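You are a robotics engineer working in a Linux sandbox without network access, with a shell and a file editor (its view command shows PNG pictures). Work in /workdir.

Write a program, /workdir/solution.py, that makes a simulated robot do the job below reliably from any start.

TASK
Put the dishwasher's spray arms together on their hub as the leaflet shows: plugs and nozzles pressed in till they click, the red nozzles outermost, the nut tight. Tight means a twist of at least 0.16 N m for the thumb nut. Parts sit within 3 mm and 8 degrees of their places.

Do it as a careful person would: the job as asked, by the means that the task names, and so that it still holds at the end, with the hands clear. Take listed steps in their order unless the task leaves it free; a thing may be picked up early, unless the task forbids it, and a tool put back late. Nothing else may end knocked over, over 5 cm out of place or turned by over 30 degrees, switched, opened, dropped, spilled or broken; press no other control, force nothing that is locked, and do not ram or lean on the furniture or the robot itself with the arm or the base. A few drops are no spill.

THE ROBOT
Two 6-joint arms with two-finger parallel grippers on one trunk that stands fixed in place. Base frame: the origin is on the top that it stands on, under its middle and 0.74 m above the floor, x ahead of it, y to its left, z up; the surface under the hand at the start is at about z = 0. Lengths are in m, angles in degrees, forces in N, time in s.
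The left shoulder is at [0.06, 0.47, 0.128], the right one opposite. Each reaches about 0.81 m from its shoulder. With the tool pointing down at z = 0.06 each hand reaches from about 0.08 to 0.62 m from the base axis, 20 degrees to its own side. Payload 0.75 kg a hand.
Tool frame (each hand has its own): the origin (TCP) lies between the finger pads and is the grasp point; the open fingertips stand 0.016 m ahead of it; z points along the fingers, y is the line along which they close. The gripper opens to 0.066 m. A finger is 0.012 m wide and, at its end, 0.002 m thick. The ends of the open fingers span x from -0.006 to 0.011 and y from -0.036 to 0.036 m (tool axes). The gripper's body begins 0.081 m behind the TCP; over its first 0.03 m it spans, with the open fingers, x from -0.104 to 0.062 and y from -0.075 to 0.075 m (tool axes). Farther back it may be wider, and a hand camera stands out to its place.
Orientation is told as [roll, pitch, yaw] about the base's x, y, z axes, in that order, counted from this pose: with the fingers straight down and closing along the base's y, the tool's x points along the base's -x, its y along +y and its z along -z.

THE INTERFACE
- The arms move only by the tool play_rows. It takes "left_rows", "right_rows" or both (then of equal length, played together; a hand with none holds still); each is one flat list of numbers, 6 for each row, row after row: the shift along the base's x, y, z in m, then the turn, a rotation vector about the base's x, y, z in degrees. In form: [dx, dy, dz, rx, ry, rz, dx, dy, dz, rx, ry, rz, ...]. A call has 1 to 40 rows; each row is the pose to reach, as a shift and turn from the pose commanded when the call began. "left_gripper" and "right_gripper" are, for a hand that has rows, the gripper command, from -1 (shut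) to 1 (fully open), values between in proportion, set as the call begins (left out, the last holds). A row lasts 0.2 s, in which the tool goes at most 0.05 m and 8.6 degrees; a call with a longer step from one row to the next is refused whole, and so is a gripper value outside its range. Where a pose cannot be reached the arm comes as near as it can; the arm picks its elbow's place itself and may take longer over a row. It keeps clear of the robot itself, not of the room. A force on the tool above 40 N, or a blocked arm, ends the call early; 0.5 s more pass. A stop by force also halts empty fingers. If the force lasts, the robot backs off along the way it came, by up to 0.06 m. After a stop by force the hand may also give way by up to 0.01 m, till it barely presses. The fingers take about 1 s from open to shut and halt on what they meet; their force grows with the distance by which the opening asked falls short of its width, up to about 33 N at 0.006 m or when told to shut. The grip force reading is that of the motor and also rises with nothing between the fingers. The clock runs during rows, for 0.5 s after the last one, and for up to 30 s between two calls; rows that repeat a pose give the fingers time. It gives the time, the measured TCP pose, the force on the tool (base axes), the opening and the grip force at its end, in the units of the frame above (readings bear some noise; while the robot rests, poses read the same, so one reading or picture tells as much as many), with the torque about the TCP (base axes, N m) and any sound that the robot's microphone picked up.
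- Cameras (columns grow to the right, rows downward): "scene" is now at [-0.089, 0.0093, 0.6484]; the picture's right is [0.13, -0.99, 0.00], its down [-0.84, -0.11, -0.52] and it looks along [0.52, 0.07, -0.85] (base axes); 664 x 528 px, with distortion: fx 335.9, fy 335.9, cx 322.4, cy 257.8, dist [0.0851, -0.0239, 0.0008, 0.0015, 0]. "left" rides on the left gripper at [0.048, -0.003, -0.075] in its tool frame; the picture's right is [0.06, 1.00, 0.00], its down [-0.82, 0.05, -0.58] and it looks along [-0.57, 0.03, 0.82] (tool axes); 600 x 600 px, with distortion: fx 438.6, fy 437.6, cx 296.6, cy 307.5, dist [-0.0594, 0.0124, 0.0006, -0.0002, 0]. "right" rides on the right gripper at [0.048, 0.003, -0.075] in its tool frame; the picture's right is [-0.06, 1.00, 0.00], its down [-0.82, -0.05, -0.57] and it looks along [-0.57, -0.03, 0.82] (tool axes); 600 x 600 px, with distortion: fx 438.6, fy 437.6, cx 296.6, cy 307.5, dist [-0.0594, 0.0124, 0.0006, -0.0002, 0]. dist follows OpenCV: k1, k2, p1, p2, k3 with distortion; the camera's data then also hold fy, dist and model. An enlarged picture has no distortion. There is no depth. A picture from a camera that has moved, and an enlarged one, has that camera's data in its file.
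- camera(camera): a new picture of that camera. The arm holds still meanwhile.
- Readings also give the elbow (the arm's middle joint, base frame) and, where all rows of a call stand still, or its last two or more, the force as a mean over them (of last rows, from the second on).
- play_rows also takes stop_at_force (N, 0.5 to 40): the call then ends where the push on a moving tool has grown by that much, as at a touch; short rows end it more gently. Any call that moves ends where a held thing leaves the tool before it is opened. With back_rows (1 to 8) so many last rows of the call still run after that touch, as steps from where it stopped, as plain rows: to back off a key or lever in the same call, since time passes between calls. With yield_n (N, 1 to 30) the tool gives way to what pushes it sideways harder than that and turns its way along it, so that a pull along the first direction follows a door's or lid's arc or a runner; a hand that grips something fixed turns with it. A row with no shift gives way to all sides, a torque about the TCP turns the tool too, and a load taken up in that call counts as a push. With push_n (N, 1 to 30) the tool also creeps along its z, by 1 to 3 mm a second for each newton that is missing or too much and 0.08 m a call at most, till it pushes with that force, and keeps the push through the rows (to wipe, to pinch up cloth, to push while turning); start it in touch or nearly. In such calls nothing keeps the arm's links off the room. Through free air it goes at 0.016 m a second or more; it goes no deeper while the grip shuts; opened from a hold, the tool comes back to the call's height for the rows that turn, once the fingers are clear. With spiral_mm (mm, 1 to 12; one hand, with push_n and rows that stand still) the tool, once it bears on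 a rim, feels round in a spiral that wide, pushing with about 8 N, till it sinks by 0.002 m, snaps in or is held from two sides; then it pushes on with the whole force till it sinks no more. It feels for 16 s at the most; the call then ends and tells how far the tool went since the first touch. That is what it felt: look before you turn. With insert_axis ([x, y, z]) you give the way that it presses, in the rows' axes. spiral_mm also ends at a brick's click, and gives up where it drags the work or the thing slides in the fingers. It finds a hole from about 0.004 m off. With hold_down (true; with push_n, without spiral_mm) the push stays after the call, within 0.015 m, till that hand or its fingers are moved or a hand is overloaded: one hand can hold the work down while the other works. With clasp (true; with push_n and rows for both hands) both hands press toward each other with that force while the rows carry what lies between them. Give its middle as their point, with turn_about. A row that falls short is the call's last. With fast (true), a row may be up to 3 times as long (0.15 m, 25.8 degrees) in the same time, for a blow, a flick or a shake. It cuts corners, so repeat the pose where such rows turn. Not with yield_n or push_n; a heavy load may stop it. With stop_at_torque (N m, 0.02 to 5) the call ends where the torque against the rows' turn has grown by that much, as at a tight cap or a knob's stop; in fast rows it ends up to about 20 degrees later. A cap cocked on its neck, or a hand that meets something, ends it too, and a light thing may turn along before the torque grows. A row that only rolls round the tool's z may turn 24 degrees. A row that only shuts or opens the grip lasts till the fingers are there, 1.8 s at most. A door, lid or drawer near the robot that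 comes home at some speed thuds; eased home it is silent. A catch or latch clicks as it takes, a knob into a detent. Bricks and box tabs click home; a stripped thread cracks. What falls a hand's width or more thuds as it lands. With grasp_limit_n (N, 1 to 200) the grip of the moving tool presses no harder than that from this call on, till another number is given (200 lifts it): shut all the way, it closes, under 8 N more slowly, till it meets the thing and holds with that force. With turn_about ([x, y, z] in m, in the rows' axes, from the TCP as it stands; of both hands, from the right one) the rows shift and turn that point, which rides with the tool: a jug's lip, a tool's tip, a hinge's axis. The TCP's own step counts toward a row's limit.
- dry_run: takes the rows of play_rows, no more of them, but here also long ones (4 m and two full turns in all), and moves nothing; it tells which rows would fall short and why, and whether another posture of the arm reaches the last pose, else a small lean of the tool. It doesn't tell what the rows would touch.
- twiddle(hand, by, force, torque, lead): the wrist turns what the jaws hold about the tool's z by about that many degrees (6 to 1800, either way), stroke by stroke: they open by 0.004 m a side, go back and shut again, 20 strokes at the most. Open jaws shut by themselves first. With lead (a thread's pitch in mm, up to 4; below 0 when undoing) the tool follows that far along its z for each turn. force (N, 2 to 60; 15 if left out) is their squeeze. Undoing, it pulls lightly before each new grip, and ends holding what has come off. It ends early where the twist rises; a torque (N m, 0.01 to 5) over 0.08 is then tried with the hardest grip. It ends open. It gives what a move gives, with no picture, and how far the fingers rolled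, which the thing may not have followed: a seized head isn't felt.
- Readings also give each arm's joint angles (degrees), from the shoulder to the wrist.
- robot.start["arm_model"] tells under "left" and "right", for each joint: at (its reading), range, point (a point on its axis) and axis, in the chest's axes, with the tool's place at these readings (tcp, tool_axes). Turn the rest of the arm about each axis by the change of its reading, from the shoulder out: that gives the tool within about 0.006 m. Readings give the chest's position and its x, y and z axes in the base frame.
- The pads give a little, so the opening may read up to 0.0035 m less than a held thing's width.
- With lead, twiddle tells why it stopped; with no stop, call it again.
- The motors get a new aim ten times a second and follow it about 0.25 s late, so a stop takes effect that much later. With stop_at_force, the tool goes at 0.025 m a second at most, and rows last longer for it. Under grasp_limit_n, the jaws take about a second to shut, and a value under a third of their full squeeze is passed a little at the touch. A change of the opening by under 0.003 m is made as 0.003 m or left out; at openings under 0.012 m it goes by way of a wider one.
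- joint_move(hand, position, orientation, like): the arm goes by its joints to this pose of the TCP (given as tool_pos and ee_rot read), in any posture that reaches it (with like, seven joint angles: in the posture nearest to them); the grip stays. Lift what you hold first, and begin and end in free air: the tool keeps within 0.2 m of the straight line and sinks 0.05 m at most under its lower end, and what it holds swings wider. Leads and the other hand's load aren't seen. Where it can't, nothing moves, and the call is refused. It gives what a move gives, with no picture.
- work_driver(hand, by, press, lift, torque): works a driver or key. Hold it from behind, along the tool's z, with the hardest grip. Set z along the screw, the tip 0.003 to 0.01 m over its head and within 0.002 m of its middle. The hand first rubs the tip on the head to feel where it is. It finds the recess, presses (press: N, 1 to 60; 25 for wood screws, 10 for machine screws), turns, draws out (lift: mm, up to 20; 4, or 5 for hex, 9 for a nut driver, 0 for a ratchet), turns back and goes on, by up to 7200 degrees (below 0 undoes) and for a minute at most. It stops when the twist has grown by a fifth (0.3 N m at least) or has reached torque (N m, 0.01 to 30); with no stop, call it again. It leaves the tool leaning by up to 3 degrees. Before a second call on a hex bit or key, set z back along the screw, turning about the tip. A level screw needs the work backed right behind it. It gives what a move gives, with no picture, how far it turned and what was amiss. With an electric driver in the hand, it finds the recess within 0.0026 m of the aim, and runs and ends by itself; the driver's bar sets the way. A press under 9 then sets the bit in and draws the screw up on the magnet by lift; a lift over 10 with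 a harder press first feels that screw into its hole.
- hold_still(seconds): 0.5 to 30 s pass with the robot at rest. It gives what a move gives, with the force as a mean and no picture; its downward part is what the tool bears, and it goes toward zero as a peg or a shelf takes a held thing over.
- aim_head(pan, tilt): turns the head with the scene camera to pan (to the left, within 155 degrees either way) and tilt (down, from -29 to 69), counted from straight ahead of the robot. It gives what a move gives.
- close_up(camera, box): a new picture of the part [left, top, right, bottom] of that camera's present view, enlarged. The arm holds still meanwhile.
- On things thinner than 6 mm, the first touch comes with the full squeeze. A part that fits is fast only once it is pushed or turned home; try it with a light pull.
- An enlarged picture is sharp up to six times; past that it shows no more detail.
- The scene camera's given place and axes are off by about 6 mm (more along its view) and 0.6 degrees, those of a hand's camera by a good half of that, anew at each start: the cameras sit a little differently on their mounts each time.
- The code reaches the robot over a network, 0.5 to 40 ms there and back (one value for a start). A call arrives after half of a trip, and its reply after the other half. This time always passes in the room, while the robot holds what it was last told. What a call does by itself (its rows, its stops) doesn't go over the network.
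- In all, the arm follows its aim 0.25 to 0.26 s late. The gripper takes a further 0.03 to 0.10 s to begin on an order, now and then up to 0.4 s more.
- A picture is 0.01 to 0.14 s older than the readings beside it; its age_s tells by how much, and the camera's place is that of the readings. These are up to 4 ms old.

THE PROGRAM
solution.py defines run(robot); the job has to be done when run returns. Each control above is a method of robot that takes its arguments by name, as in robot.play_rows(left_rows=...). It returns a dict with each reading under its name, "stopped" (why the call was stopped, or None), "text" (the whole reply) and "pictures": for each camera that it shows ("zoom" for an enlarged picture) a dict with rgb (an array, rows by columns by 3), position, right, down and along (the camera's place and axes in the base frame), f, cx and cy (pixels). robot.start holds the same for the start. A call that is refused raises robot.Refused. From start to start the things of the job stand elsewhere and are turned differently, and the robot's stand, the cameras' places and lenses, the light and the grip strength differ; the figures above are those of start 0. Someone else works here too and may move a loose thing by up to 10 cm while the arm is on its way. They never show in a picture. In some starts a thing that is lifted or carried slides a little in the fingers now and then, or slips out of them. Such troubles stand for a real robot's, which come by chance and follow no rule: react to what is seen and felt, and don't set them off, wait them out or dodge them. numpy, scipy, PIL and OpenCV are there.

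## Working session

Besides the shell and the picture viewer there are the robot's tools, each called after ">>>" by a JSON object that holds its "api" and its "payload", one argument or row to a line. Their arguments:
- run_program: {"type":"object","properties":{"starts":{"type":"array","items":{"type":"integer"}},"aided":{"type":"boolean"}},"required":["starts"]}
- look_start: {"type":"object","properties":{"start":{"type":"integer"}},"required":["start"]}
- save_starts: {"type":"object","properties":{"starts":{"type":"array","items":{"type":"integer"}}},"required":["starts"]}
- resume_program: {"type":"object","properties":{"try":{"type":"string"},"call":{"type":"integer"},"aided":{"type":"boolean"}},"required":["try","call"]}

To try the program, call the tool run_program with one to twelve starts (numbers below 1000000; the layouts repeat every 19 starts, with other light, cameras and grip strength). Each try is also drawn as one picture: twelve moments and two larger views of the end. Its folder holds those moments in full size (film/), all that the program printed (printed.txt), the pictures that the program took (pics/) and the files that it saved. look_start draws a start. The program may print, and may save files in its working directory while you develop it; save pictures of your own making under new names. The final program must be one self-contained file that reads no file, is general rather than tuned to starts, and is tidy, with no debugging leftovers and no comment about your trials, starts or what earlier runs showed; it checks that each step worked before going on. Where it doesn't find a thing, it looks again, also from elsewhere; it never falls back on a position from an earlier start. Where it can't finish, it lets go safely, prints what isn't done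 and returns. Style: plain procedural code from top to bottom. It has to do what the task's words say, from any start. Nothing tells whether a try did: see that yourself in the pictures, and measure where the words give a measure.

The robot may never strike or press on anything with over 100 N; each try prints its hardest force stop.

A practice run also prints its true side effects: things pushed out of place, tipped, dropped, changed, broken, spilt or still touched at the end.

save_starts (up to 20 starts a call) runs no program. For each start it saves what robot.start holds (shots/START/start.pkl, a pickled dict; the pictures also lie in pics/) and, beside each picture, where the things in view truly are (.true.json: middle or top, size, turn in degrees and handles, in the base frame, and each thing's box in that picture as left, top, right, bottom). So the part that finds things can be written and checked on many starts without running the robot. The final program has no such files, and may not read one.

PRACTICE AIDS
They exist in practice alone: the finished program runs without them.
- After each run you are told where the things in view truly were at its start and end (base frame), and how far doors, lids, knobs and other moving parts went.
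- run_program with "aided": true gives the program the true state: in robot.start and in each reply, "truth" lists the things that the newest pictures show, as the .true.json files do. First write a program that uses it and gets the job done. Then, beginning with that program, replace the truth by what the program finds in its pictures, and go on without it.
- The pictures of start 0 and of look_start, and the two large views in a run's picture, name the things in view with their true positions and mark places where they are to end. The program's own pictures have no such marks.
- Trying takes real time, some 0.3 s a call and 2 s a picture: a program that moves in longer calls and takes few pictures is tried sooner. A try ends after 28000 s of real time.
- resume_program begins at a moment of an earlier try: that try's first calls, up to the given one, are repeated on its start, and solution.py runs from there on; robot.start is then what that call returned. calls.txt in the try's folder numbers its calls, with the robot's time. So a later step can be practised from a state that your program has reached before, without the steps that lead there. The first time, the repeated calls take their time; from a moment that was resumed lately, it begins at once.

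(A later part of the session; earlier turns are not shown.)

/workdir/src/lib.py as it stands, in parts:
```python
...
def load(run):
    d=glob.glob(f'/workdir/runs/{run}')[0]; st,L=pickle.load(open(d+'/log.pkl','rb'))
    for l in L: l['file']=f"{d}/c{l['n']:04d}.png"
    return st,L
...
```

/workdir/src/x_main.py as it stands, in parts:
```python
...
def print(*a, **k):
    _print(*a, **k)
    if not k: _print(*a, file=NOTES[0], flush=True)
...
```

```bash
cd /workdir/runs; sed -n '/== calibrated: call 57/,$p' 026_start5/notes.txt | head -40 | cut -c1-220; echo; grep -n -B12 -A6 "no way to put" 026_start4/notes.txt | grep -v survey | head -60 | cut -c1-220
```

```text
    [57] == calibrated: call 57 t 112.4
    [57] grip ring left 4.68 (np.float64(24.0), array([ 68.54,  10.22, 123.47, -35.45,  46.68, 100.61]))
    [59] spot ring [0.1  0.07 0.64] [ 0.02 -0.39  0.  ] 0.98 110
    [61] spot ring [ 0.26 -0.07 -0.21] [ 0.   -0.16 -0.  ] 0.98 110
    [64] settle 1 0.26 -0.2
    [65] width 46.3 47.8 [ 0.03 -0.37  0.1 ]
    [68] hold [-0.01  0.   -0.48 -0.03  0.06  0.01] 0.86 74 (0, 0, 0, 0, 0, 0)
    [68] spot hub [-0.39 -0.35 -0.25] [0.01 0.02 0.  ] 0.76 141
    [72] settle 2 0.44 -0.2
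    [73] hold [-0.02  0.    0.1   0.06 -0.08 -0.03] 0.9 77 (0, 0, 0, 0, 0, 0)
    [73] follow hub [-0.03  0.43  1.04] [0.41 0.09 0.  ] 0.86 181
    [73] lined up 0.54 -1.31
    [76] hold [-3.4  -0.53  0.92 -1.91 15.06  1.11] 0.89 68 (-4, 0, 0, 0, 12, 0)
    [76] follow hub [ 0.56 -0.71 -0.91] [-0.46 -0.2  -0.  ] 0.84 233
    [76] started [-0.26  0.09 77.51] 81.0
Trying again, as there is no way to put the ring in place as it is held.
    [77] == trouble: call 77 t 148.2
    [82] survey hub 1.18 [267.63 -31.14   0.  ] 0.0
    [82] survey wide arm 1.28 [337.54 358.41  19.75] 0.0
    [82] survey narrow arm 1.23 [347.59 273.19  16.75] 0.0
    [82] survey spacer 1.43 [458.01 230.37  14.75] 0.0
    [82] survey nut 1.4 [ 502.88 -419.34   16.75] 0.0
    [82] survey plug 1.31 [ 504.36 -254.79   21.75] 0.0
    [82] survey plug 1.26 [ 504.36 -337.06   21.75] 0.0
    [82] survey red nozzle 1.13 [ 405.64 -335.57   21.25] 0.0
    [82] survey red nozzle 0.79 [320.42 -86.41  16.5 ] 0.0
    [82] survey white nozzle 1.28 [ 314.39 -253.3    21.25] 0.0
    [82] survey white nozzle 1.26 [ 314.39 -335.57   21.25] 0.0
    [82] survey white nozzle 1.21 [ 405.64 -417.84   21.25] 0.0
    [82] survey white nozzle 1.19 [ 407.13 -254.79   21.25] 0.0
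Trying again, as there is no way to put the ring in place as it is held.
    [82] == trouble: call 82 t 153.8
Trying again, as there is no way to put the ring in place as it is held.
    [82] == trouble: call 82 t 153.8
    [86] survey hub 1.19 [267.63 -31.14   0.  ] 0.0
    [86] survey wide arm 1.27 [337.54 358.41  19.75] 0.0
    [86] survey narrow arm 1.22 [347.59 273.19  16.75] 0.0
    [86] survey spacer 1.43 [458.01 230.37  14.75] 0.0
    [86] survey nut 1.4 [ 502.88 -419.34   16.75] 0.0
    [86] survey plug 1.31 [ 504.36 -254.79   21.75] 0.0

460-    [673] hold [ 0.07 -0.02 -1.45 -0.35  0.65 -0.49] 0.91 52 (0, 0, 0, 0, 0, 0)
461-    [673] spot narrow arm [1.02 1.6  2.43] [ 1.09 -0.07 -0.14] 0.98 97
462-    [679] settle 4 0.56 0.73
463-    [680] hold [ 0.08  0.01 -0.19 -0.02  0.07 -0.03] 0.91 52 (0, 0, 0, 0, 0, 0)
464-    [680] follow narrow arm [ 0.82 -0.02 -0.21] [-0.03 -0.1   0.37] 0.89 17
465-    [680] lined up 1.28 1.35
466-    [682] settle 1 0.31 0.03
467-    [683] hold [ 0.13  0.02 -0.28 -0.11 -0.13 -0.15] 0.91 52 (0, 0, 0, 0, 0, 0)
468-    [683] follow narrow arm [ 0.07 -0.04 -0.37] [-0.03 -0.05  0.01] 0.72 13
469-    [683] lined up 0.41 0.76
470-    [686] hold [ 0.08 -0.03  0.34  0.2  -0.74  0.3 ] 0.83 44 (0, 0, 0, 0, 0, 0)
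471-    [686] in hole red nozzle -120 [ 0.87 -3.12 10.76] [-0.15 -1.95  0.2   0.19 -2.82 -3.77] 0.6 9
472:Trying again, as there is no way to put the red nozzle in place as it is held.
473-    [687] == trouble: call 687 t 1122.8
475-    [692] turn narrow arm -6.0 0.18
476-    [692] turn wide arm 0.0 0.24
477:Trying again, as there is no way to put the red nozzle in place as it is held.
478-    [692] == trouble: call 692 t 1131.4
479-    [694] hold [ 0.07 -0.02  2.06  0.   -0.19  0.  ] 0.91 52 (0, 0, 0, 0, 0, 0)
480-    [695] settle 0 1.04 -0.03
482-    [704] turn narrow arm 0.0 0.18
483-    [704] turn wide arm 0.0 0.24
```

```bash
cd /workdir; cat src/v.py; python3 src/v.py 026_start5 68 73 76; python3 - <<'EOF'
import sys; sys.path.insert(0,'/workdir/src')
from lib import *
st,L=load('026_start5')
for l in L:
    if 68<=l['n']<=78:
        r=l['reply']; print(l['n'],l['call'],r.get('left_tool_pos'),r.get('left_ee_rot'),r.get('left_contact_force'),r.get('left_width'),r.get('heard'))
        if l['call']=='camera': print([ {k:v for k,v in t.items() if k!='size'} for t in r['truth'] if 'ring' in t['name'] or 'hub' in t['name']])
EOF
```

```text
"""v.py run n [n...]: pictures with the known things drawn in"""
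import sys; sys.path.insert(0,'/workdir/src')
from lib import *
use('a_base.py','b_shapes.py','c_see.py','d_arm.py','e_look.py','f_plan.py','g_hands.py','h_job.py','x_dev.py')
ims=[]; plain='-p' in sys.argv
for a in sys.argv[1:]:
    if a=='-p': continue
    if 'start' in a: st,L=load(a); P=[l for l in L if l['state']]; n0=L[0]['n']; continue
    l=P[int(a)] if int(a)<0 else [l for l in P if l['n']>=int(a)][0]; load_state(l['state']); p=picture(l); c=l['kw']['camera']
    if c=='scene': v=make_view(p,camera_pose(p)); items=[(t['shape'],t['T']) for t in known_things()]
    else:
        arm=arms[c]; v=make_view(p,camera_at(arm,arm['q']))
        if arm['held']: arm['held']['T']=tool_at(arm)@arm['hold']
        items=[(t['shape'],t['T']) for t in known_things() if norm(middle_of(t)-tool_at(arm)[:3,3])<330 and apply(inv(v['T']),middle_of(t))[2]>20]
    im=overlay(v,[] if plain else items); cv2.putText(im,f"{l['n']}",(4,20),0,0.6,(0,255,255),1); ims.append(im)
mont(ims,min(3,len(ims)),600)
68 camera None None None None None
[{'name': 'spray arm hub', 'centre': [0.255, -0.024, 0.073], 'yaw': -136.0, 'tilt': 0, 'foot_top_z': [0.0, 0.145]}, {'name': 'bearing ring', 'centre': [0.262, -0.034, 0.175], 'yaw': -176.0, 'tilt': 1, 'foot_top_z': [0.171, 0.18]}]
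69 play_rows [0.2531, -0.0276, 0.1716] [4.0, -23.8, -83.0] [4.1, -7.8, 2.0] 0.0463 None
70 play_rows [0.2523, -0.0261, 0.1627] [4.0, -24.3, -82.8] [2.3, -5.3, 0.4] 0.0463 None
71 play_rows [0.253, -0.0283, 0.1664] [4.1, -24.9, -83.0] [0.3, -2.2, -0.6] 0.0463 None
72 play_rows [0.2527, -0.0274, 0.1663] [4.1, -24.6, -83.1] [0.5, -2.5, 0.5] 0.0463 None
73 camera None None None None None
[{'name': 'spray arm hub', 'centre': [0.255, -0.024, 0.073], 'yaw': -136.0, 'tilt': 0, 'foot_top_z': [0.0, 0.145]}, {'name': 'bearing ring', 'centre': [0.256, -0.024, 0.153], 'yaw': -176.0, 'tilt': 1, 'foot_top_z': [0.148, 0.158]}]
74 play_rows [0.2535, -0.0287, 0.1463] [3.5, -22.7, -82.7] [-1.0, 3.9, 1.1] 0.0463 None
75 play_rows [0.2533, -0.0292, 0.1436] [3.3, -22.5, -82.6] [-1.6, 2.8, 7.1] 0.0461 None
76 camera None None None None None
[{'name': 'spray arm hub', 'centre': [0.255, -0.024, 0.073], 'yaw': -136.0, 'tilt': 0, 'foot_top_z': [0.0, 0.145]}, {'name': 'bearing ring', 'centre': [0.256, -0.025, 0.13], 'yaw': -177.0, 'tilt': 17, 'foot_top_z': [0.118, 0.143]}]
77 play_rows [0.2523, -0.0282, 0.1725] [4.0, -24.7, -83.0] [2.3, -6.9, 1.1] 0.0461 None
78 play_rows [0.3238, 0.4844, 0.2547] [2.9, -0.8, -4.9] [-2.8, 0.0, -2.5] 0.0461 None
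```

View /tmp/a.png

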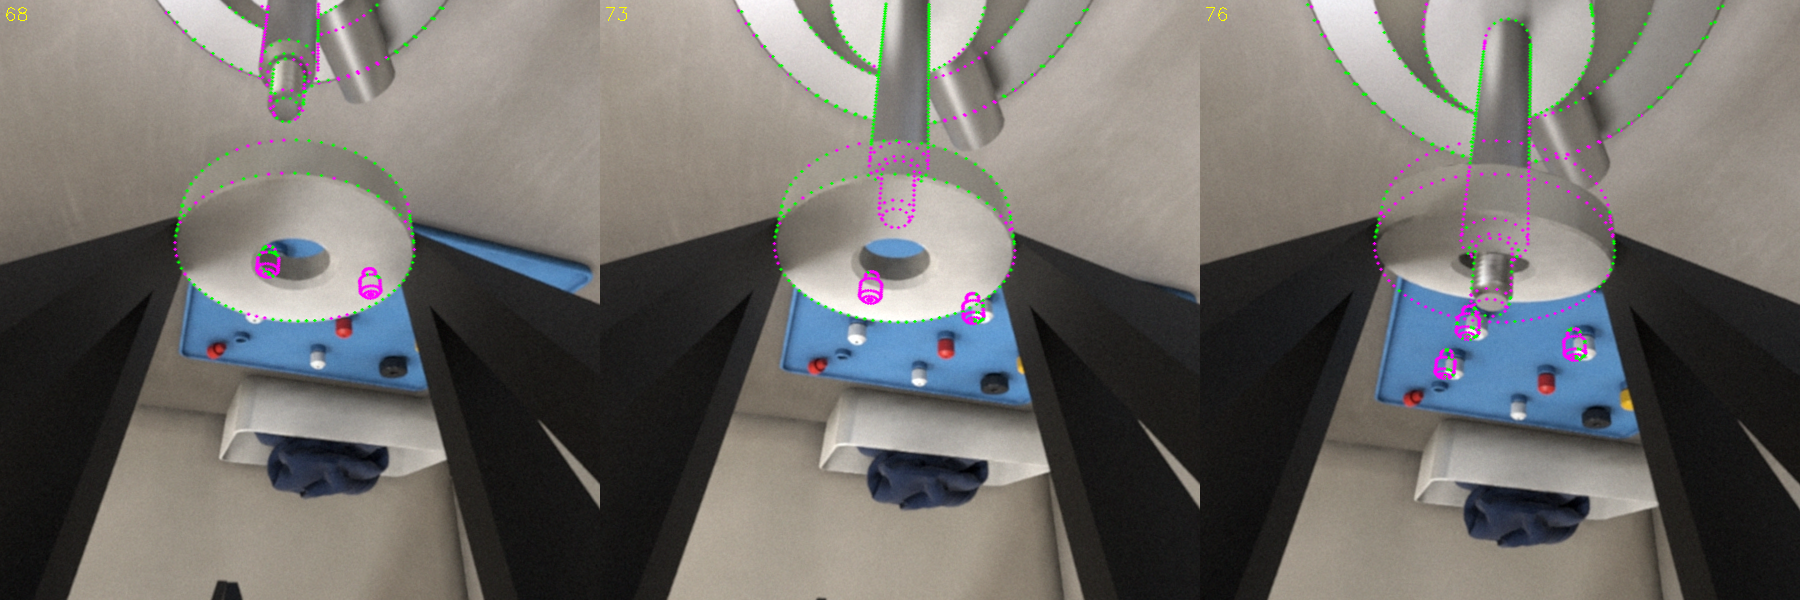

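```bash
cd /workdir/runs; for s in 0 1 2 3 4 5 6 7 8 9 10 11; do echo "--- start $s"; awk '/== narrow arm/{exit} {print}' 026_start$s/notes.txt | awk '/ grip /{k=$3" "$4} / hold /{h=$0} / lined up /{l=$4" "$5} / started /{sub(/^ *\[[0-9]*\] hold/,"",h); print k, "| lined", l, "|", $0, "| hold", h} /hangs/{print} / stage /{print}' | sed 's/  */ /g; s/(.*)//' | grep -v " stage " ; done
```

```text
--- start 0
ring left | lined 0.43 -2.28 | [76] started [ 0.04 -0.28 79.04] 81.0 | hold [-0.35 0.05 0.04 0.31 1.42 -0.14] 0.91 79 
ring left | lined 0.8 -2.12 | [85] started [ 0.16 0.94 69.94] 81.0 | hold [ 0.02 -0.01 -0.09 -0.03 0.08 0.01] 0.95 78 
wide arm | lined 0.92 -0.82 | [114] started [ 2. -0.62 71.05] 72.0 | hold [ 0.02 -0.02 -0. -0.05 -0.13 0.01] 0.89 276 
wide arm | lined 0.5 -1.5 | [133] started [ 1.3 -0.71 64.19] 72.0 | hold [ 0.01 -0. -0.03 0.05 -0.02 0.02] 0.88 273 
spacer left | lined 0.85 -1.53 | [258] started [ 3.37 -2.48 42. ] 44.0 | hold [-0. -0.01 -0.03 0.02 0.09 -0. ] 0.75 58 
spacer left | lined 0.8 -0.75 | [267] started [ 4.52 -3.83 41.31] 44.0 | hold [-0.1 -0.05 0.06 -0.2 0.3 0.01] 0.7 53 
spacer left | lined 0.53 -0.36 | [277] started [ 3.35 -3.65 36.27] 44.0 | hold [ 0.29 0.16 -0.1 0.56 -1.17 -0.01] 0.72 53 
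Trying again, as the spacer hangs on the spindle.
spacer left | lined 0.81 -0.34 | [303] started [ 3.3 -2.8 42.07] 44.0 | hold [ 0.03 -0.01 -0.03 0.05 -0.09 -0. ] 0.75 58 
spacer left | lined 0.58 1.83 | [315] started [ 5.04 -4.01 41.84] 44.0 | hold [ 0.01 -0.08 0.01 -0.3 -0.07 0.02] 0.78 60 
spacer left | lined 0.5 -0.38 | [351] started [-0.53 -0.38 41.23] 44.0 | hold [-0.03 -0.04 -0.01 -0.19 0.26 0. ] 0.73 56 
spacer left | lined 0.7 -0.76 | [360] started [ 2.58 -3.22 32.06] 44.0 | hold [ 0.1 -0.01 -0.03 -0.17 -0.36 0.02] 0.76 57 
Trying again, as the spacer hangs on the spindle.
spacer left | lined 0.79 -0.63 | [375] started [-0.33 0.62 31.21] 44.0 | hold [ 0.03 -0.01 -0.02 0. 0.01 -0. ] 0.81 62 
narrow arm | lined 0.57 -0.25 | [401] started [ 2.47 -1.55 13.08] 24.0 | hold [-0.07 -0.02 0.11 -0.35 -0.16 0.02] 0.74 145 
--- start 1
ring left | lined 0.63 0.8 | [77] started [-0.75 -0.35 75.29] 81.0 | hold [-0.05 -0.03 0.2 0.04 -0.16 -0.02] 0.99 84 
ring left | lined 0.64 -0.81 | [87] started [-0.86 -0.23 71. ] 81.0 | hold [-0.04 -0.02 0.19 0.06 -0.11 -0.02] 0.94 75 
wide arm | lined 0.77 -0.35 | [120] started [ 1.73 -1.09 63.49] 72.0 | hold [ 0.03 -0.01 0.02 -0.02 -0.33 0.01] 0.89 263 
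spacer left | lined 0.4 -1.23 | [226] started [ 0.11 0.11 40.7 ] 44.0 | hold [-0.11 -0.04 -0.02 -0.13 0.75 0.03] 0.81 64 
spacer left | lined 0.54 1.4 | [242] started [ 0.34 0.04 41.19] 44.0 | hold [-0.56 0.01 0.01 0.05 3.31 -0.02] 0.75 59 
spacer left | lined 0.89 -0.1 | [259] started [-2.08 1.11 41.59] 44.0 | hold [-0.33 0.1 -0.14 0.35 2.13 -0.13] 0.88 69 
spacer left | lined 0.51 -1.54 | [268] started [ 0.99 -0.37 42.69] 44.0 | hold [-0.15 -0.06 0.03 -0.1 0.88 0.02] 0.72 57 
spacer left | lined 0.55 -0.78 | [278] started [ 0.02 -0.38 41.46] 44.0 | hold [-0.37 -0.01 -0.15 0.01 2.6 -0.02] 0.81 66 
spacer left | lined 0.52 -0.56 | [294] started [-1.09 0.71 30.2 ] 44.0 | hold [-0.15 0.05 0.02 0.13 0.87 -0.07] 0.93 67 
narrow arm | lined 0.23 -1.36 | [319] started [ 1.29 -0.86 11.33] 24.0 | hold [ 0.01 -0. -0.06 0.05 -0.06 -0.01] 0.82 170 
--- start 2
ring left | lined 0.34 -1.82 | [80] started [ 0.48 0.69 71.51] 81.0 | hold [-0.08 -0.04 0.2 0.05 -0.07 -0.02] 0.93 79 
wide arm | lined 0.36 0.31 | [108] started [-0.73 0.78 58.57] 72.0 | hold [-0.01 -0.01 0.03 -0.01 -0.03 -0. ] 0.88 273 
spacer left | lined 0.4 -0.14 | [188] started [-0.25 0.36 32.12] 44.0 | hold [ 0.01 -0.01 -0.03 0.04 0.03 -0.01] 0.85 68 
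narrow arm | lined 0.68 -1.27 | [214] started [-0.99 0.47 12.61] 24.0 | hold [-0.2 -0. 0.02 0.01 1.02 0.04] 0.72 152 
--- start 3
ring left | lined 0.42 -1.11 | [112] started [ 0.32 0.64 70.58] 81.0 | hold [-0.34 -0.05 0.22 -0.11 1.1 0.05] 0.93 75 
wide arm | lined 0.39 -0.93 | [172] started [-0.89 0.86 62.63] 72.0 | hold [-0.1 -0.01 -0.02 -0.03 0.77 0. ] 0.89 291 
spacer left | lined 0.22 0.96 | [265] started [-0.33 0.42 32.34] 44.0 | hold [-0.05 -0. 0.03 -0. 0.2 0. ] 0.83 65 
narrow arm | lined 0.53 -1.4 | [353] started [-0.11 0.4 20.46] 24.0 | hold [-0.24 -0.13 0.17 -0.27 0.1 -0.13] 0.76 162 
narrow arm | lined 0.49 -2.53 | [372] started [-0.28 -0.12 20.56] 24.0 | hold [-0.12 -0.17 0.07 -0.59 0.13 -0.17] 0.81 175 
narrow arm | lined 0.57 -0.95 | [415] started [-0.28 0.89 9.68] 24.0 | hold [-0.8 -0.15 0.46 0.29 0.2 -0.18] 0.77 174 
--- start 4
ring left | lined 0.25 -1.32 | [82] started [ 0.28 0.77 71.72] 81.0 | hold [-0.93 0.17 0.28 0.65 3.75 -0.27] 0.96 79 
wide arm | lined 0.56 -2.25 | [151] started [ 0.34 0.21 69.95] 72.0 | hold [ 0. -0. -0.01 0.05 -0.02 0. ] 0.91 286 
wide arm | lined 0.59 0.52 | [162] started [ 0.53 -0.52 60.43] 72.0 | hold [-0.01 0. -0.04 0.02 -0.03 -0. ] 0.89 281 
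spacer left | lined 0.35 -0.69 | [250] started [-0.69 0.43 32.62] 44.0 | hold [-0.03 0.14 -0.09 0.51 0.28 -0.12] 0.87 67 
narrow arm | lined 1.0 1.06 | [282] started [ 1.56 -0.66 17.56] 24.0 | hold [-0.03 -0.02 0.1 -0.12 -0.28 0.03] 0.84 180 
narrow arm | lined 1.0 -1.9 | [292] started [ 1.15 -0.49 13.87] 24.0 | hold [-0.01 -0. 0.05 0.01 -0.03 -0.01] 0.75 161 
--- start 5
ring left | lined 0.54 -1.31 | [76] started [-0.26 0.09 77.51] 81.0 | hold [-3.4 -0.53 0.92 -1.91 15.06 1.11] 0.89 68 
--- start 6
ring left | lined 0.77 -0.09 | [78] started [ 0.54 0.47 71.91] 81.0 | hold [-0.01 -0. -0.01 0. 0.02 -0. ] 0.92 74 
wide arm | lined 1.14 0.76 | [105] started [-2.91 2.19 66.29] 72.0 | hold [-1.49 -0.04 0.22 -0.2 8.06 0.4 ] 0.9 280 
wide arm | lined 0.41 -1.78 | [117] started [-0.58 -0.27 60.48] 72.0 | hold [-0.04 -0. 0. 0.01 0.26 0.01] 0.87 272 
spacer left | lined 0.35 -0.57 | [204] started [-0.46 0.38 28.36] 44.0 | hold [-0.11 0.16 0.04 0.57 0.55 -0.14] 0.87 62 
narrow arm | lined 0.23 -0.43 | [232] started [-1.49 1.27 19.57] 24.0 | hold [-0.3 -0.08 -0.14 -1. 5.24 0.73] 0.83 179 
narrow arm | lined 0.55 -0.63 | [242] started [-1.26 0.64 9.16] 24.0 | hold [-0.05 -0.01 0.03 0. 0.31 0.05] 0.85 180 
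--- start 7
ring left | lined 0.43 -1.69 | [80] started [-0.74 -0.61 71.93] 81.0 | hold [-0.03 -0.01 -0.08 -0.06 0.31 0.03] 0.86 73 
wide arm | lined 1.01 0.18 | [194] started [-1.33 -0.12 72.13] 72.0 | hold [-0.03 0. 0.04 -0.07 0.12 0.02] 0.87 257 
wide arm | lined 0.68 1.69 | [207] started [-0.99 0.41 63.12] 72.0 | hold [ 0.02 0.01 0.01 0.02 -0.15 0.02] 0.81 239 
spacer left | lined 0.51 -2.24 | [302] started [-0.5 0.29 30.18] 44.0 | hold [-0.46 0.21 0.02 0.62 2.03 -0.12] 0.81 64 
narrow arm | lined 0.14 -2.09 | [334] started [-3.16 1.76 19.69] 24.0 | hold [-0.63 -0.06 0.08 -0.22 3.93 0.35] 0.74 153 
narrow arm | lined 0.15 -0.81 | [407] started [ 1.99 -2.31 35.43] 24.0 | hold [-2.23 -0.11 0.28 -0.44 10.45 0.85] 0.66 140 
narrow arm | lined 0.34 -0.75 | [418] started [-1.09 -0.23 10.48] 24.0 | hold [-0.27 -0. 0.12 0.12 1.12 0.17] 0.75 156 
--- start 8
ring left | lined 0.48 0.17 | [88] started [ 0.34 0.87 69.19] 81.0 | hold [ 0. 0.02 0.07 -0. -0.11 0. ] 0.91 74 
wide arm | lined 0.63 -1.25 | [207] started [-0.65 -0.39 69.52] 72.0 | hold [ 0. 0.01 -0.02 0.01 0.04 0. ] 0.87 280 
wide arm | lined 0.96 -1.57 | [220] started [-1.1 0.84 68.14] 72.0 | hold [-0.01 -0.01 -0.01 0.01 0.05 0. ] 0.87 281 
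wide arm | lined 0.72 -1.37 | [239] started [-0.53 -0.5 70.13] 72.0 | hold [ 0. 0.01 -0.01 -0. 0.04 0.01] 0.85 275 
wide arm | lined 0.56 -2.0 | [250] started [-1.38 1.2 68.03] 72.0 | hold [-0.01 0.01 0. 0. 0.04 0.01] 0.87 281 
wide arm | lined 0.88 -2.3 | [262] started [-0.63 0.76 68.3 ] 72.0 | hold [-0.1 -0.01 -0.09 -0.15 0.87 0.04] 0.9 290 
--- start 9
ring left | lined 0.53 -0.31 | [80] started [ 0.25 1.07 69.56] 81.0 | hold [-0.02 0.03 0.03 0.12 0.02 -0.05] 0.91 75 
wide arm | lined 0.53 -2.27 | [111] started [ 0.77 -0.59 69.35] 72.0 | hold [ 0.31 -0. -0.18 0.06 -2.23 0.02] 0.9 272 
wide arm | lined 0.81 -1.72 | [192] started [ 0.41 -0.09 68.85] 72.0 | hold [ 0.03 -0.02 -0.01 -0.05 -0.2 0.02] 0.88 260 
wide arm | lined 0.92 -1.28 | [203] started [ 0.87 -0.37 58.38] 72.0 | hold [-0.01 -0.01 -0.01 0.06 -0.05 -0.01] 0.87 256 
spacer left | lined 0.4 0.1 | [292] started [-0.33 -0.03 32.05] 44.0 | hold [ 0.01 -0.02 -0. -0.12 -0.02 0.03] 0.83 63 
narrow arm | lined 0.98 -1.4 | [326] started [ 0.72 -0.87 14.45] 24.0 | hold [ 0.06 -0. 0.04 -0.03 -0.89 0.06] 0.85 180 
--- start 10
ring left | lined 0.6 -1.89 | [74] started [-0.85 0.14 71.85] 81.0 | hold [-0.9 -0. 0.15 -0.02 3.7 0.01] 0.93 76 
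wide arm | lined 0.13 -0.34 | [135] started [ 0.98 0.18 62.64] 72.0 | hold [-0.01 0. 0.01 -0.02 0. -0. ] 0.87 269 
spacer left | lined 0.62 -1.97 | [214] started [ 0.07 0.57 33.76] 44.0 | hold [-0.09 0.36 -0.04 1.15 0.51 -0.29] 0.85 66 
narrow arm | lined 0.87 -1.79 | [247] started [ 2.47 -0.44 22.37] 24.0 | hold [-0.04 -0.01 0.05 -0.01 -0.13 -0.02] 0.84 178 
narrow arm | lined 0.69 -1.18 | [257] started [ 3.19 -1.93 22.02] 24.0 | hold [-0.03 -0.04 0.02 -0.06 -0.14 -0.01] 0.8 170 
narrow arm | lined 0.75 -1.81 | [267] started [-0.86 -0.82 7.57] 24.0 | hold [-0.03 0.02 0.07 0.12 -0.02 -0.02] 0.79 166 
--- start 11
ring left | lined 0.44 1.12 | [83] started [ 0.37 0.8 69.85] 81.0 | hold [-0.32 0.06 0.05 0.18 1.3 -0.08] 0.89 75 
wide arm | lined 0.4 -2.2 | [151] started [-1.3 0.23 68.56] 72.0 | hold [-0.31 -0.03 0.04 -0.25 1.79 0.17] 0.86 268 
wide arm | lined 0.93 -2.0 | [196] started [-1.79 1.19 61.1 ] 72.0 | hold [-0.01 0. 0.04 -0.09 -0.06 0. ] 0.85 274 
spacer left | lined 0.76 1.54 | [286] started [-0.49 0.65 31.99] 44.0 | hold [-0.07 0.07 0.09 0.1 0.26 -0.02] 0.9 70 
narrow arm | lined 1.42 -0.43 | [386] started [-1.66 0.69 14.86] 24.0 | hold [ 0.75 0.06 -0.43 -0.56 0.07 0.21] 0.73 165 
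```

```bash
cd /workdir/runs; sed -n '/== plug: call 237/,/== spacer/p' 026_start0/notes.txt | grep -v survey | cut -c1-200
```

```text
    [237] == plug: call 237 t 439.2
    [237] grip spacer left 0.48 (np.float64(0.0), array([ 29.35,  17.01, 108.38,  -0.84,  55.7 ,  -3.  ]))
    [240] spot spacer [ 4.34 -2.4   0.83] [ 0.09 -0.35  0.  ] 0.92 108
    [242] spot spacer [ 0.25 -0.3  -0.7 ] [ 0.04 -0.04  0.  ] 0.88 103
    [244] settle 0 0.57 -0.54
    [245] width 30.2 31.72 [0.34 0.52 0.44]
    [248] hold [-0.38 -0.12  0.42 -0.22  0.14 -0.  ] 0.78 61 (0, 0, 0, 0, 0, 0)
    [248] spot hub [-1.77 -1.11 -2.47] [-0.04 -0.79 -0.  ] 0.65 154
    [251] settle 1 0.49 0.85
    [252] hold [-0.66 -0.14  0.28 -0.58  2.4  -0.02] 0.75 58 (0, 0, 0, 0, 0, 0)
    [252] follow hub [ 0.68 -0.06  0.14] [-1.52 -0.3  -0.02] 0.84 164
    [252] lined up 2.38 0.59
    [254] settle 1 0.32 -1.5
    [255] hold [-0.   -0.06  0.03 -0.28 -0.04  0.01] 0.75 58 (0, 0, 0, 0, 0, 0)
    [255] follow hub [-0.13 -0.17  0.02] [-0.36 -0.14 -0.  ] 0.79 150
    [255] lined up 0.85 -1.53
    [258] hold [-0.   -0.01 -0.03  0.02  0.09 -0.  ] 0.75 58 (0, 0, 0, 0, 0, 0)
    [258] follow hub [ 0.41 -0.31 -0.11] [-0.14 -0.13  0.  ] 0.82 125
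    [258] started [ 3.37 -2.48 42.  ] 44.0
    [261] hold [ 0.02  0.21 -0.01  0.71 -0.17 -0.03] 0.77 59 (0, 0, 0, 0, 0, 0)
    [261] spot hub [-0.74  1.    0.06] [-0.36  0.75 -0.04] 0.62 142
    [263] settle 0 0.2 -1.24
    [264] hold [-0.04 -0.    0.01  0.07  0.12 -0.  ] 0.79 60 (0, 0, 0, 0, 0, 0)
    [264] follow hub [ 0.54 -1.09 -0.46] [-0.32 -0.19  0.  ] 0.81 136
    [264] lined up 0.8 -0.75
    [267] hold [-0.1  -0.05  0.06 -0.2   0.3   0.01] 0.7 53 (-4, 0, -4, 0, -12, 0)
    [267] follow hub [ 0.3  -0.36  0.1 ] [-0.06 -0.02  0.  ] 0.82 115
    [267] started [ 4.52 -3.83 41.31] 44.0
    [270] hold [ 0.14  0.03 -0.06  0.15 -0.54  0.  ] 0.78 60 (0, 0, 0, 0, 0, 0)
    [270] spot hub [-0.99  0.89  0.16] [ 1.03  0.71 -0.02] 0.65 144
    [273] settle 1 0.51 -0.5
    [274] hold [-0.04  0.08  0.02  0.3   0.13 -0.01] 0.74 57 (0, 0, 0, 0, 0, 0)
    [274] follow hub [ 0.59  0.04 -0.14] [-0.09 -0.45  0.01] 0.78 132
    [274] lined up 0.53 -0.36
    [277] hold [ 0.29  0.16 -0.1   0.56 -1.17 -0.01] 0.72 53 (0, 0, 0, 0, 0, 0)
    [277] follow hub [ 0.31 -0.32  0.2 ] [-0.11  0.02 -0.  ] 0.75 117
    [277] started [ 3.35 -3.65 36.27] 44.0
    [278] stage 14 [-0.08 -3.84 29.1 ]
Trying again, as the spacer hangs on the spindle.
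    [278] == trouble: call 278 t 510.9
    [283] turn wide arm -1.5 0.35
    [285] hold [ 0.11 -0.21 -0.29 -0.63  0.07  0.01] 0.78 60 (4, 0, -4, 0, 0, 0)
    [285] spot hub [-1.63 -0.86 -2.19] [ 0.42 -0.4  -0.  ] 0.87 201
    [290] settle 3 0.52 -0.08
    [291] hold [-0.59 -0.1   0.25 -0.44  2.15 -0.01] 0.79 60 (0, 0, 0, 0, 0, 0)
    [291] follow hub [ 0.18 -0.48 -0.12] [-2.05 -0.66 -0.02] 0.85 171
    [291] lined up 3.07 -0.04
    [295] settle 3 0.23 -0.89
    [296] hold [-0.   -0.06  0.01 -0.31 -0.04  0.02] 0.78 60 (0, 0, 0, 0, 0, 0)
    [296] follow hub [-0.08  0.16 -0.04] [-0.41 -0.15 -0.  ] 0.76 148
    [296] lined up 1.03 -0.84
    [299] settle 2 0.5 -0.39
    [300] hold [-0.03  0.01  0.    0.08  0.15 -0.01] 0.71 55 (0, 0, 0, 0, 0, 0)
    [300] follow hub [ 0.28 -0.2  -0.05] [ 0.02 -0.03  0.  ] 0.77 143
    [300] lined up 0.81 -0.34
    [303] hold [ 0.03 -0.01 -0.03  0.05 -0.09 -0.  ] 0.75 58 (0, 0, 0, 0, 0, 0)
    [303] follow hub [ 0.5  -0.27  0.08] [-0.17 -0.02 -0.  ] 0.77 120
    [303] started [ 3.3  -2.8  42.07] 44.0
    [306] hold [-0.    0.11  0.02  0.38 -0.11 -0.02] 0.78 59 (0, 0, 0, 0, 0, 0)
    [306] spot hub [-1.01  1.07  0.01] [-0.43  0.65 -0.03] 0.56 126
    [308] settle 0 0.46 0.24
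    [309] hold [-0.01  0.13  0.    0.4  -0.   -0.02] 0.79 61 (0, 0, 0, 0, 0, 0)
    [309] follow hub [ 1.01 -1.16 -0.38] [ 0.19 -0.26  0.01] 0.73 123
    [309] lined up 1.45 0.61
    [311] settle 1 0.36 0.31
    [312] hold [ 0.02  0.11 -0.    0.43 -0.1  -0.02] 0.79 61 (0, 0, 0, 0, 0, 0)
    [312] follow hub [ 0.66 -0.72 -1.48] [-0.42 -0.28  0.01] 0.73 127
    [312] lined up 0.58 1.83
    [315] hold [ 0.01 -0.08  0.01 -0.3  -0.07  0.02] 0.78 60 (0, 0, 0, 0, 0, 0)
    [315] follow hub [-0.38  0.37  0.81] [-0.11  0.15 -0.01] 0.75 112
    [315] started [ 5.04 -4.01 41.84] 44.0
    [318] hold [-0.01 -0.08 -0.02 -0.27  0.03  0.01] 0.83 64 (0, 0, 0, 0, 0, 0)
    [318] spot hub [-1.3   1.62  0.94] [ 0.26  0.42 -0.02] 0.55 124
Trying again, as the hub is not where it was.
    [318] == trouble: call 318 t 575.7
    [321] hold [ 0.03  0.04 -0.02  0.11 -0.05 -0.01] 0.75 58 (0, 0, 0, 0, 0, 0)
    [322] settle 0 0.56 -1.17
    [331] turn wide arm 0.0 0.35
    [331] grip spacer left 0.23 (np.float64(0.0), array([49.59, 24.87, 96.54, -0.84, 59.68,  2.24]))
    [333] spot spacer [ 0.71 -2.9  -0.69] [-0.09 -0.38 -0.  ] 0.91 106
    [335] spot spacer [ 0.43 -0.14 -0.31] [ 0.21 -0.03  0.  ] 0.88 103
    [337] settle 0 0.93 -0.09
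    [338] width 30.2 31.72 [ 0.79 -0.31 -0.01]
    [341] hold [-0.92 -0.29  0.79 -0.86  2.72 -0.02] 0.77 59 (0, 0, 0, 0, 0, 0)
    [341] spot hub [-1.92 -1.01 -2.34] [ 0.35 -0.39 -0.  ] 0.88 208
    [345] settle 2 0.41 0.62
    [346] hold [ 0.03  0.02 -0.03  0.16 -0.04 -0.01] 0.75 58 (0, 0, 0, 0, 0, 0)
    [346] follow hub [ 0.64 -0.52  0.27] [ 0.   -0.07 -0.  ] 0.91 158
    [346] lined up 1.18 0.38
    [347] settle 0 0.4 -0.32
    [348] hold [ 0.01 -0.02 -0.   -0.12 -0.05  0.01] 0.75 58 (0, 0, 0, 0, 0, 0)
    [348] follow hub [-0.1   0.21  0.06] [-0.03  0.1   0.  ] 0.9 162
    [348] lined up 0.5 -0.38
    [351] hold [-0.03 -0.04 -0.01 -0.19  0.26  0.  ] 0.73 56 (0, 0, 0, 0, 0, 0)
    [351] follow hub [ 0.61 -0.1  -0.08] [-0.06  0.39  0.  ] 0.91 128
    [351] started [-0.53 -0.38 41.23] 44.0
    [354] hold [ 0.02  0.03 -0.01  0.19 -0.1  -0.01] 0.75 58 (0, 0, 0, 0, 0, 0)
    [354] spot hub [-1.11  0.81  0.  ] [-0.86 -0.97 -0.  ] 0.62 148
    [356] settle 0 0.5 -0.95
    [357] hold [-0.03  0.03 -0.02  0.16  0.17 -0.01] 0.77 59 (0, 0, 0, 0, 0, 0)
    [357] follow hub [ 0.56 -0.54 -0.13] [-1.01 -0.09 -0.02] 0.82 152
    [357] lined up 0.7 -0.76
    [360] hold [ 0.1  -0.01 -0.03 -0.17 -0.36  0.02] 0.76 57 (0, 0, 0, 0, 0, 0)
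    [360] follow hub [ 0.18 -0.28 -0.22] [-0.01 -0.25  0.01] 0.76 122
    [360] started [ 2.58 -3.22 32.06] 44.0
    [361] stage 10 [ 1.14 -3.61 25.21]
Trying again, as the spacer hangs on the spindle.
    [361] == trouble: call 361 t 655.8
    [366] turn wide arm 0.0 0.35
    [368] hold [-0.22  0.18 -0.21  0.72  1.49 -0.07] 0.79 61 (0, 0, 0, 0, 0, 0)
    [368] spot hub [-1.8  -1.1  -2.11] [ 0.13 -0.75 -0.  ] 0.6 139
    [371] settle 1 0.52 -0.55
    [372] hold [-0.54 -0.11  0.13 -0.49  2.11  0.02] 0.83 64 (0, 0, 0, 0, 0, 0)
    [372] follow hub [ 0.51 -0.46  0.06] [0.1  0.29 0.  ] 0.83 153
    [372] lined up 0.79 -0.63
    [375] hold [ 0.03 -0.01 -0.02  0.    0.01 -0.  ] 0.81 62 (0, 0, 0, 0, 0, 0)
    [375] follow hub [ 0.08 -0.24 -0.02] [0.11 0.07 0.  ] 0.85 138
    [375] started [-0.33  0.62 31.21] 44.0
    [376] stage 9 [ 0.18 -0.4   9.22]
    [377] stage 0 [ 0.55 -0.6   0.72]
    [382] spot hub [ 0.22 -0.08 -1.14] [0.25 0.16 0.  ] 0.81 226
    [382] inspect spacer [-0.08  0.15  0.91 -0.39 -0.61 -0.  ] 0.97 104
    [382] == spacer: call 382 t 692.3
```

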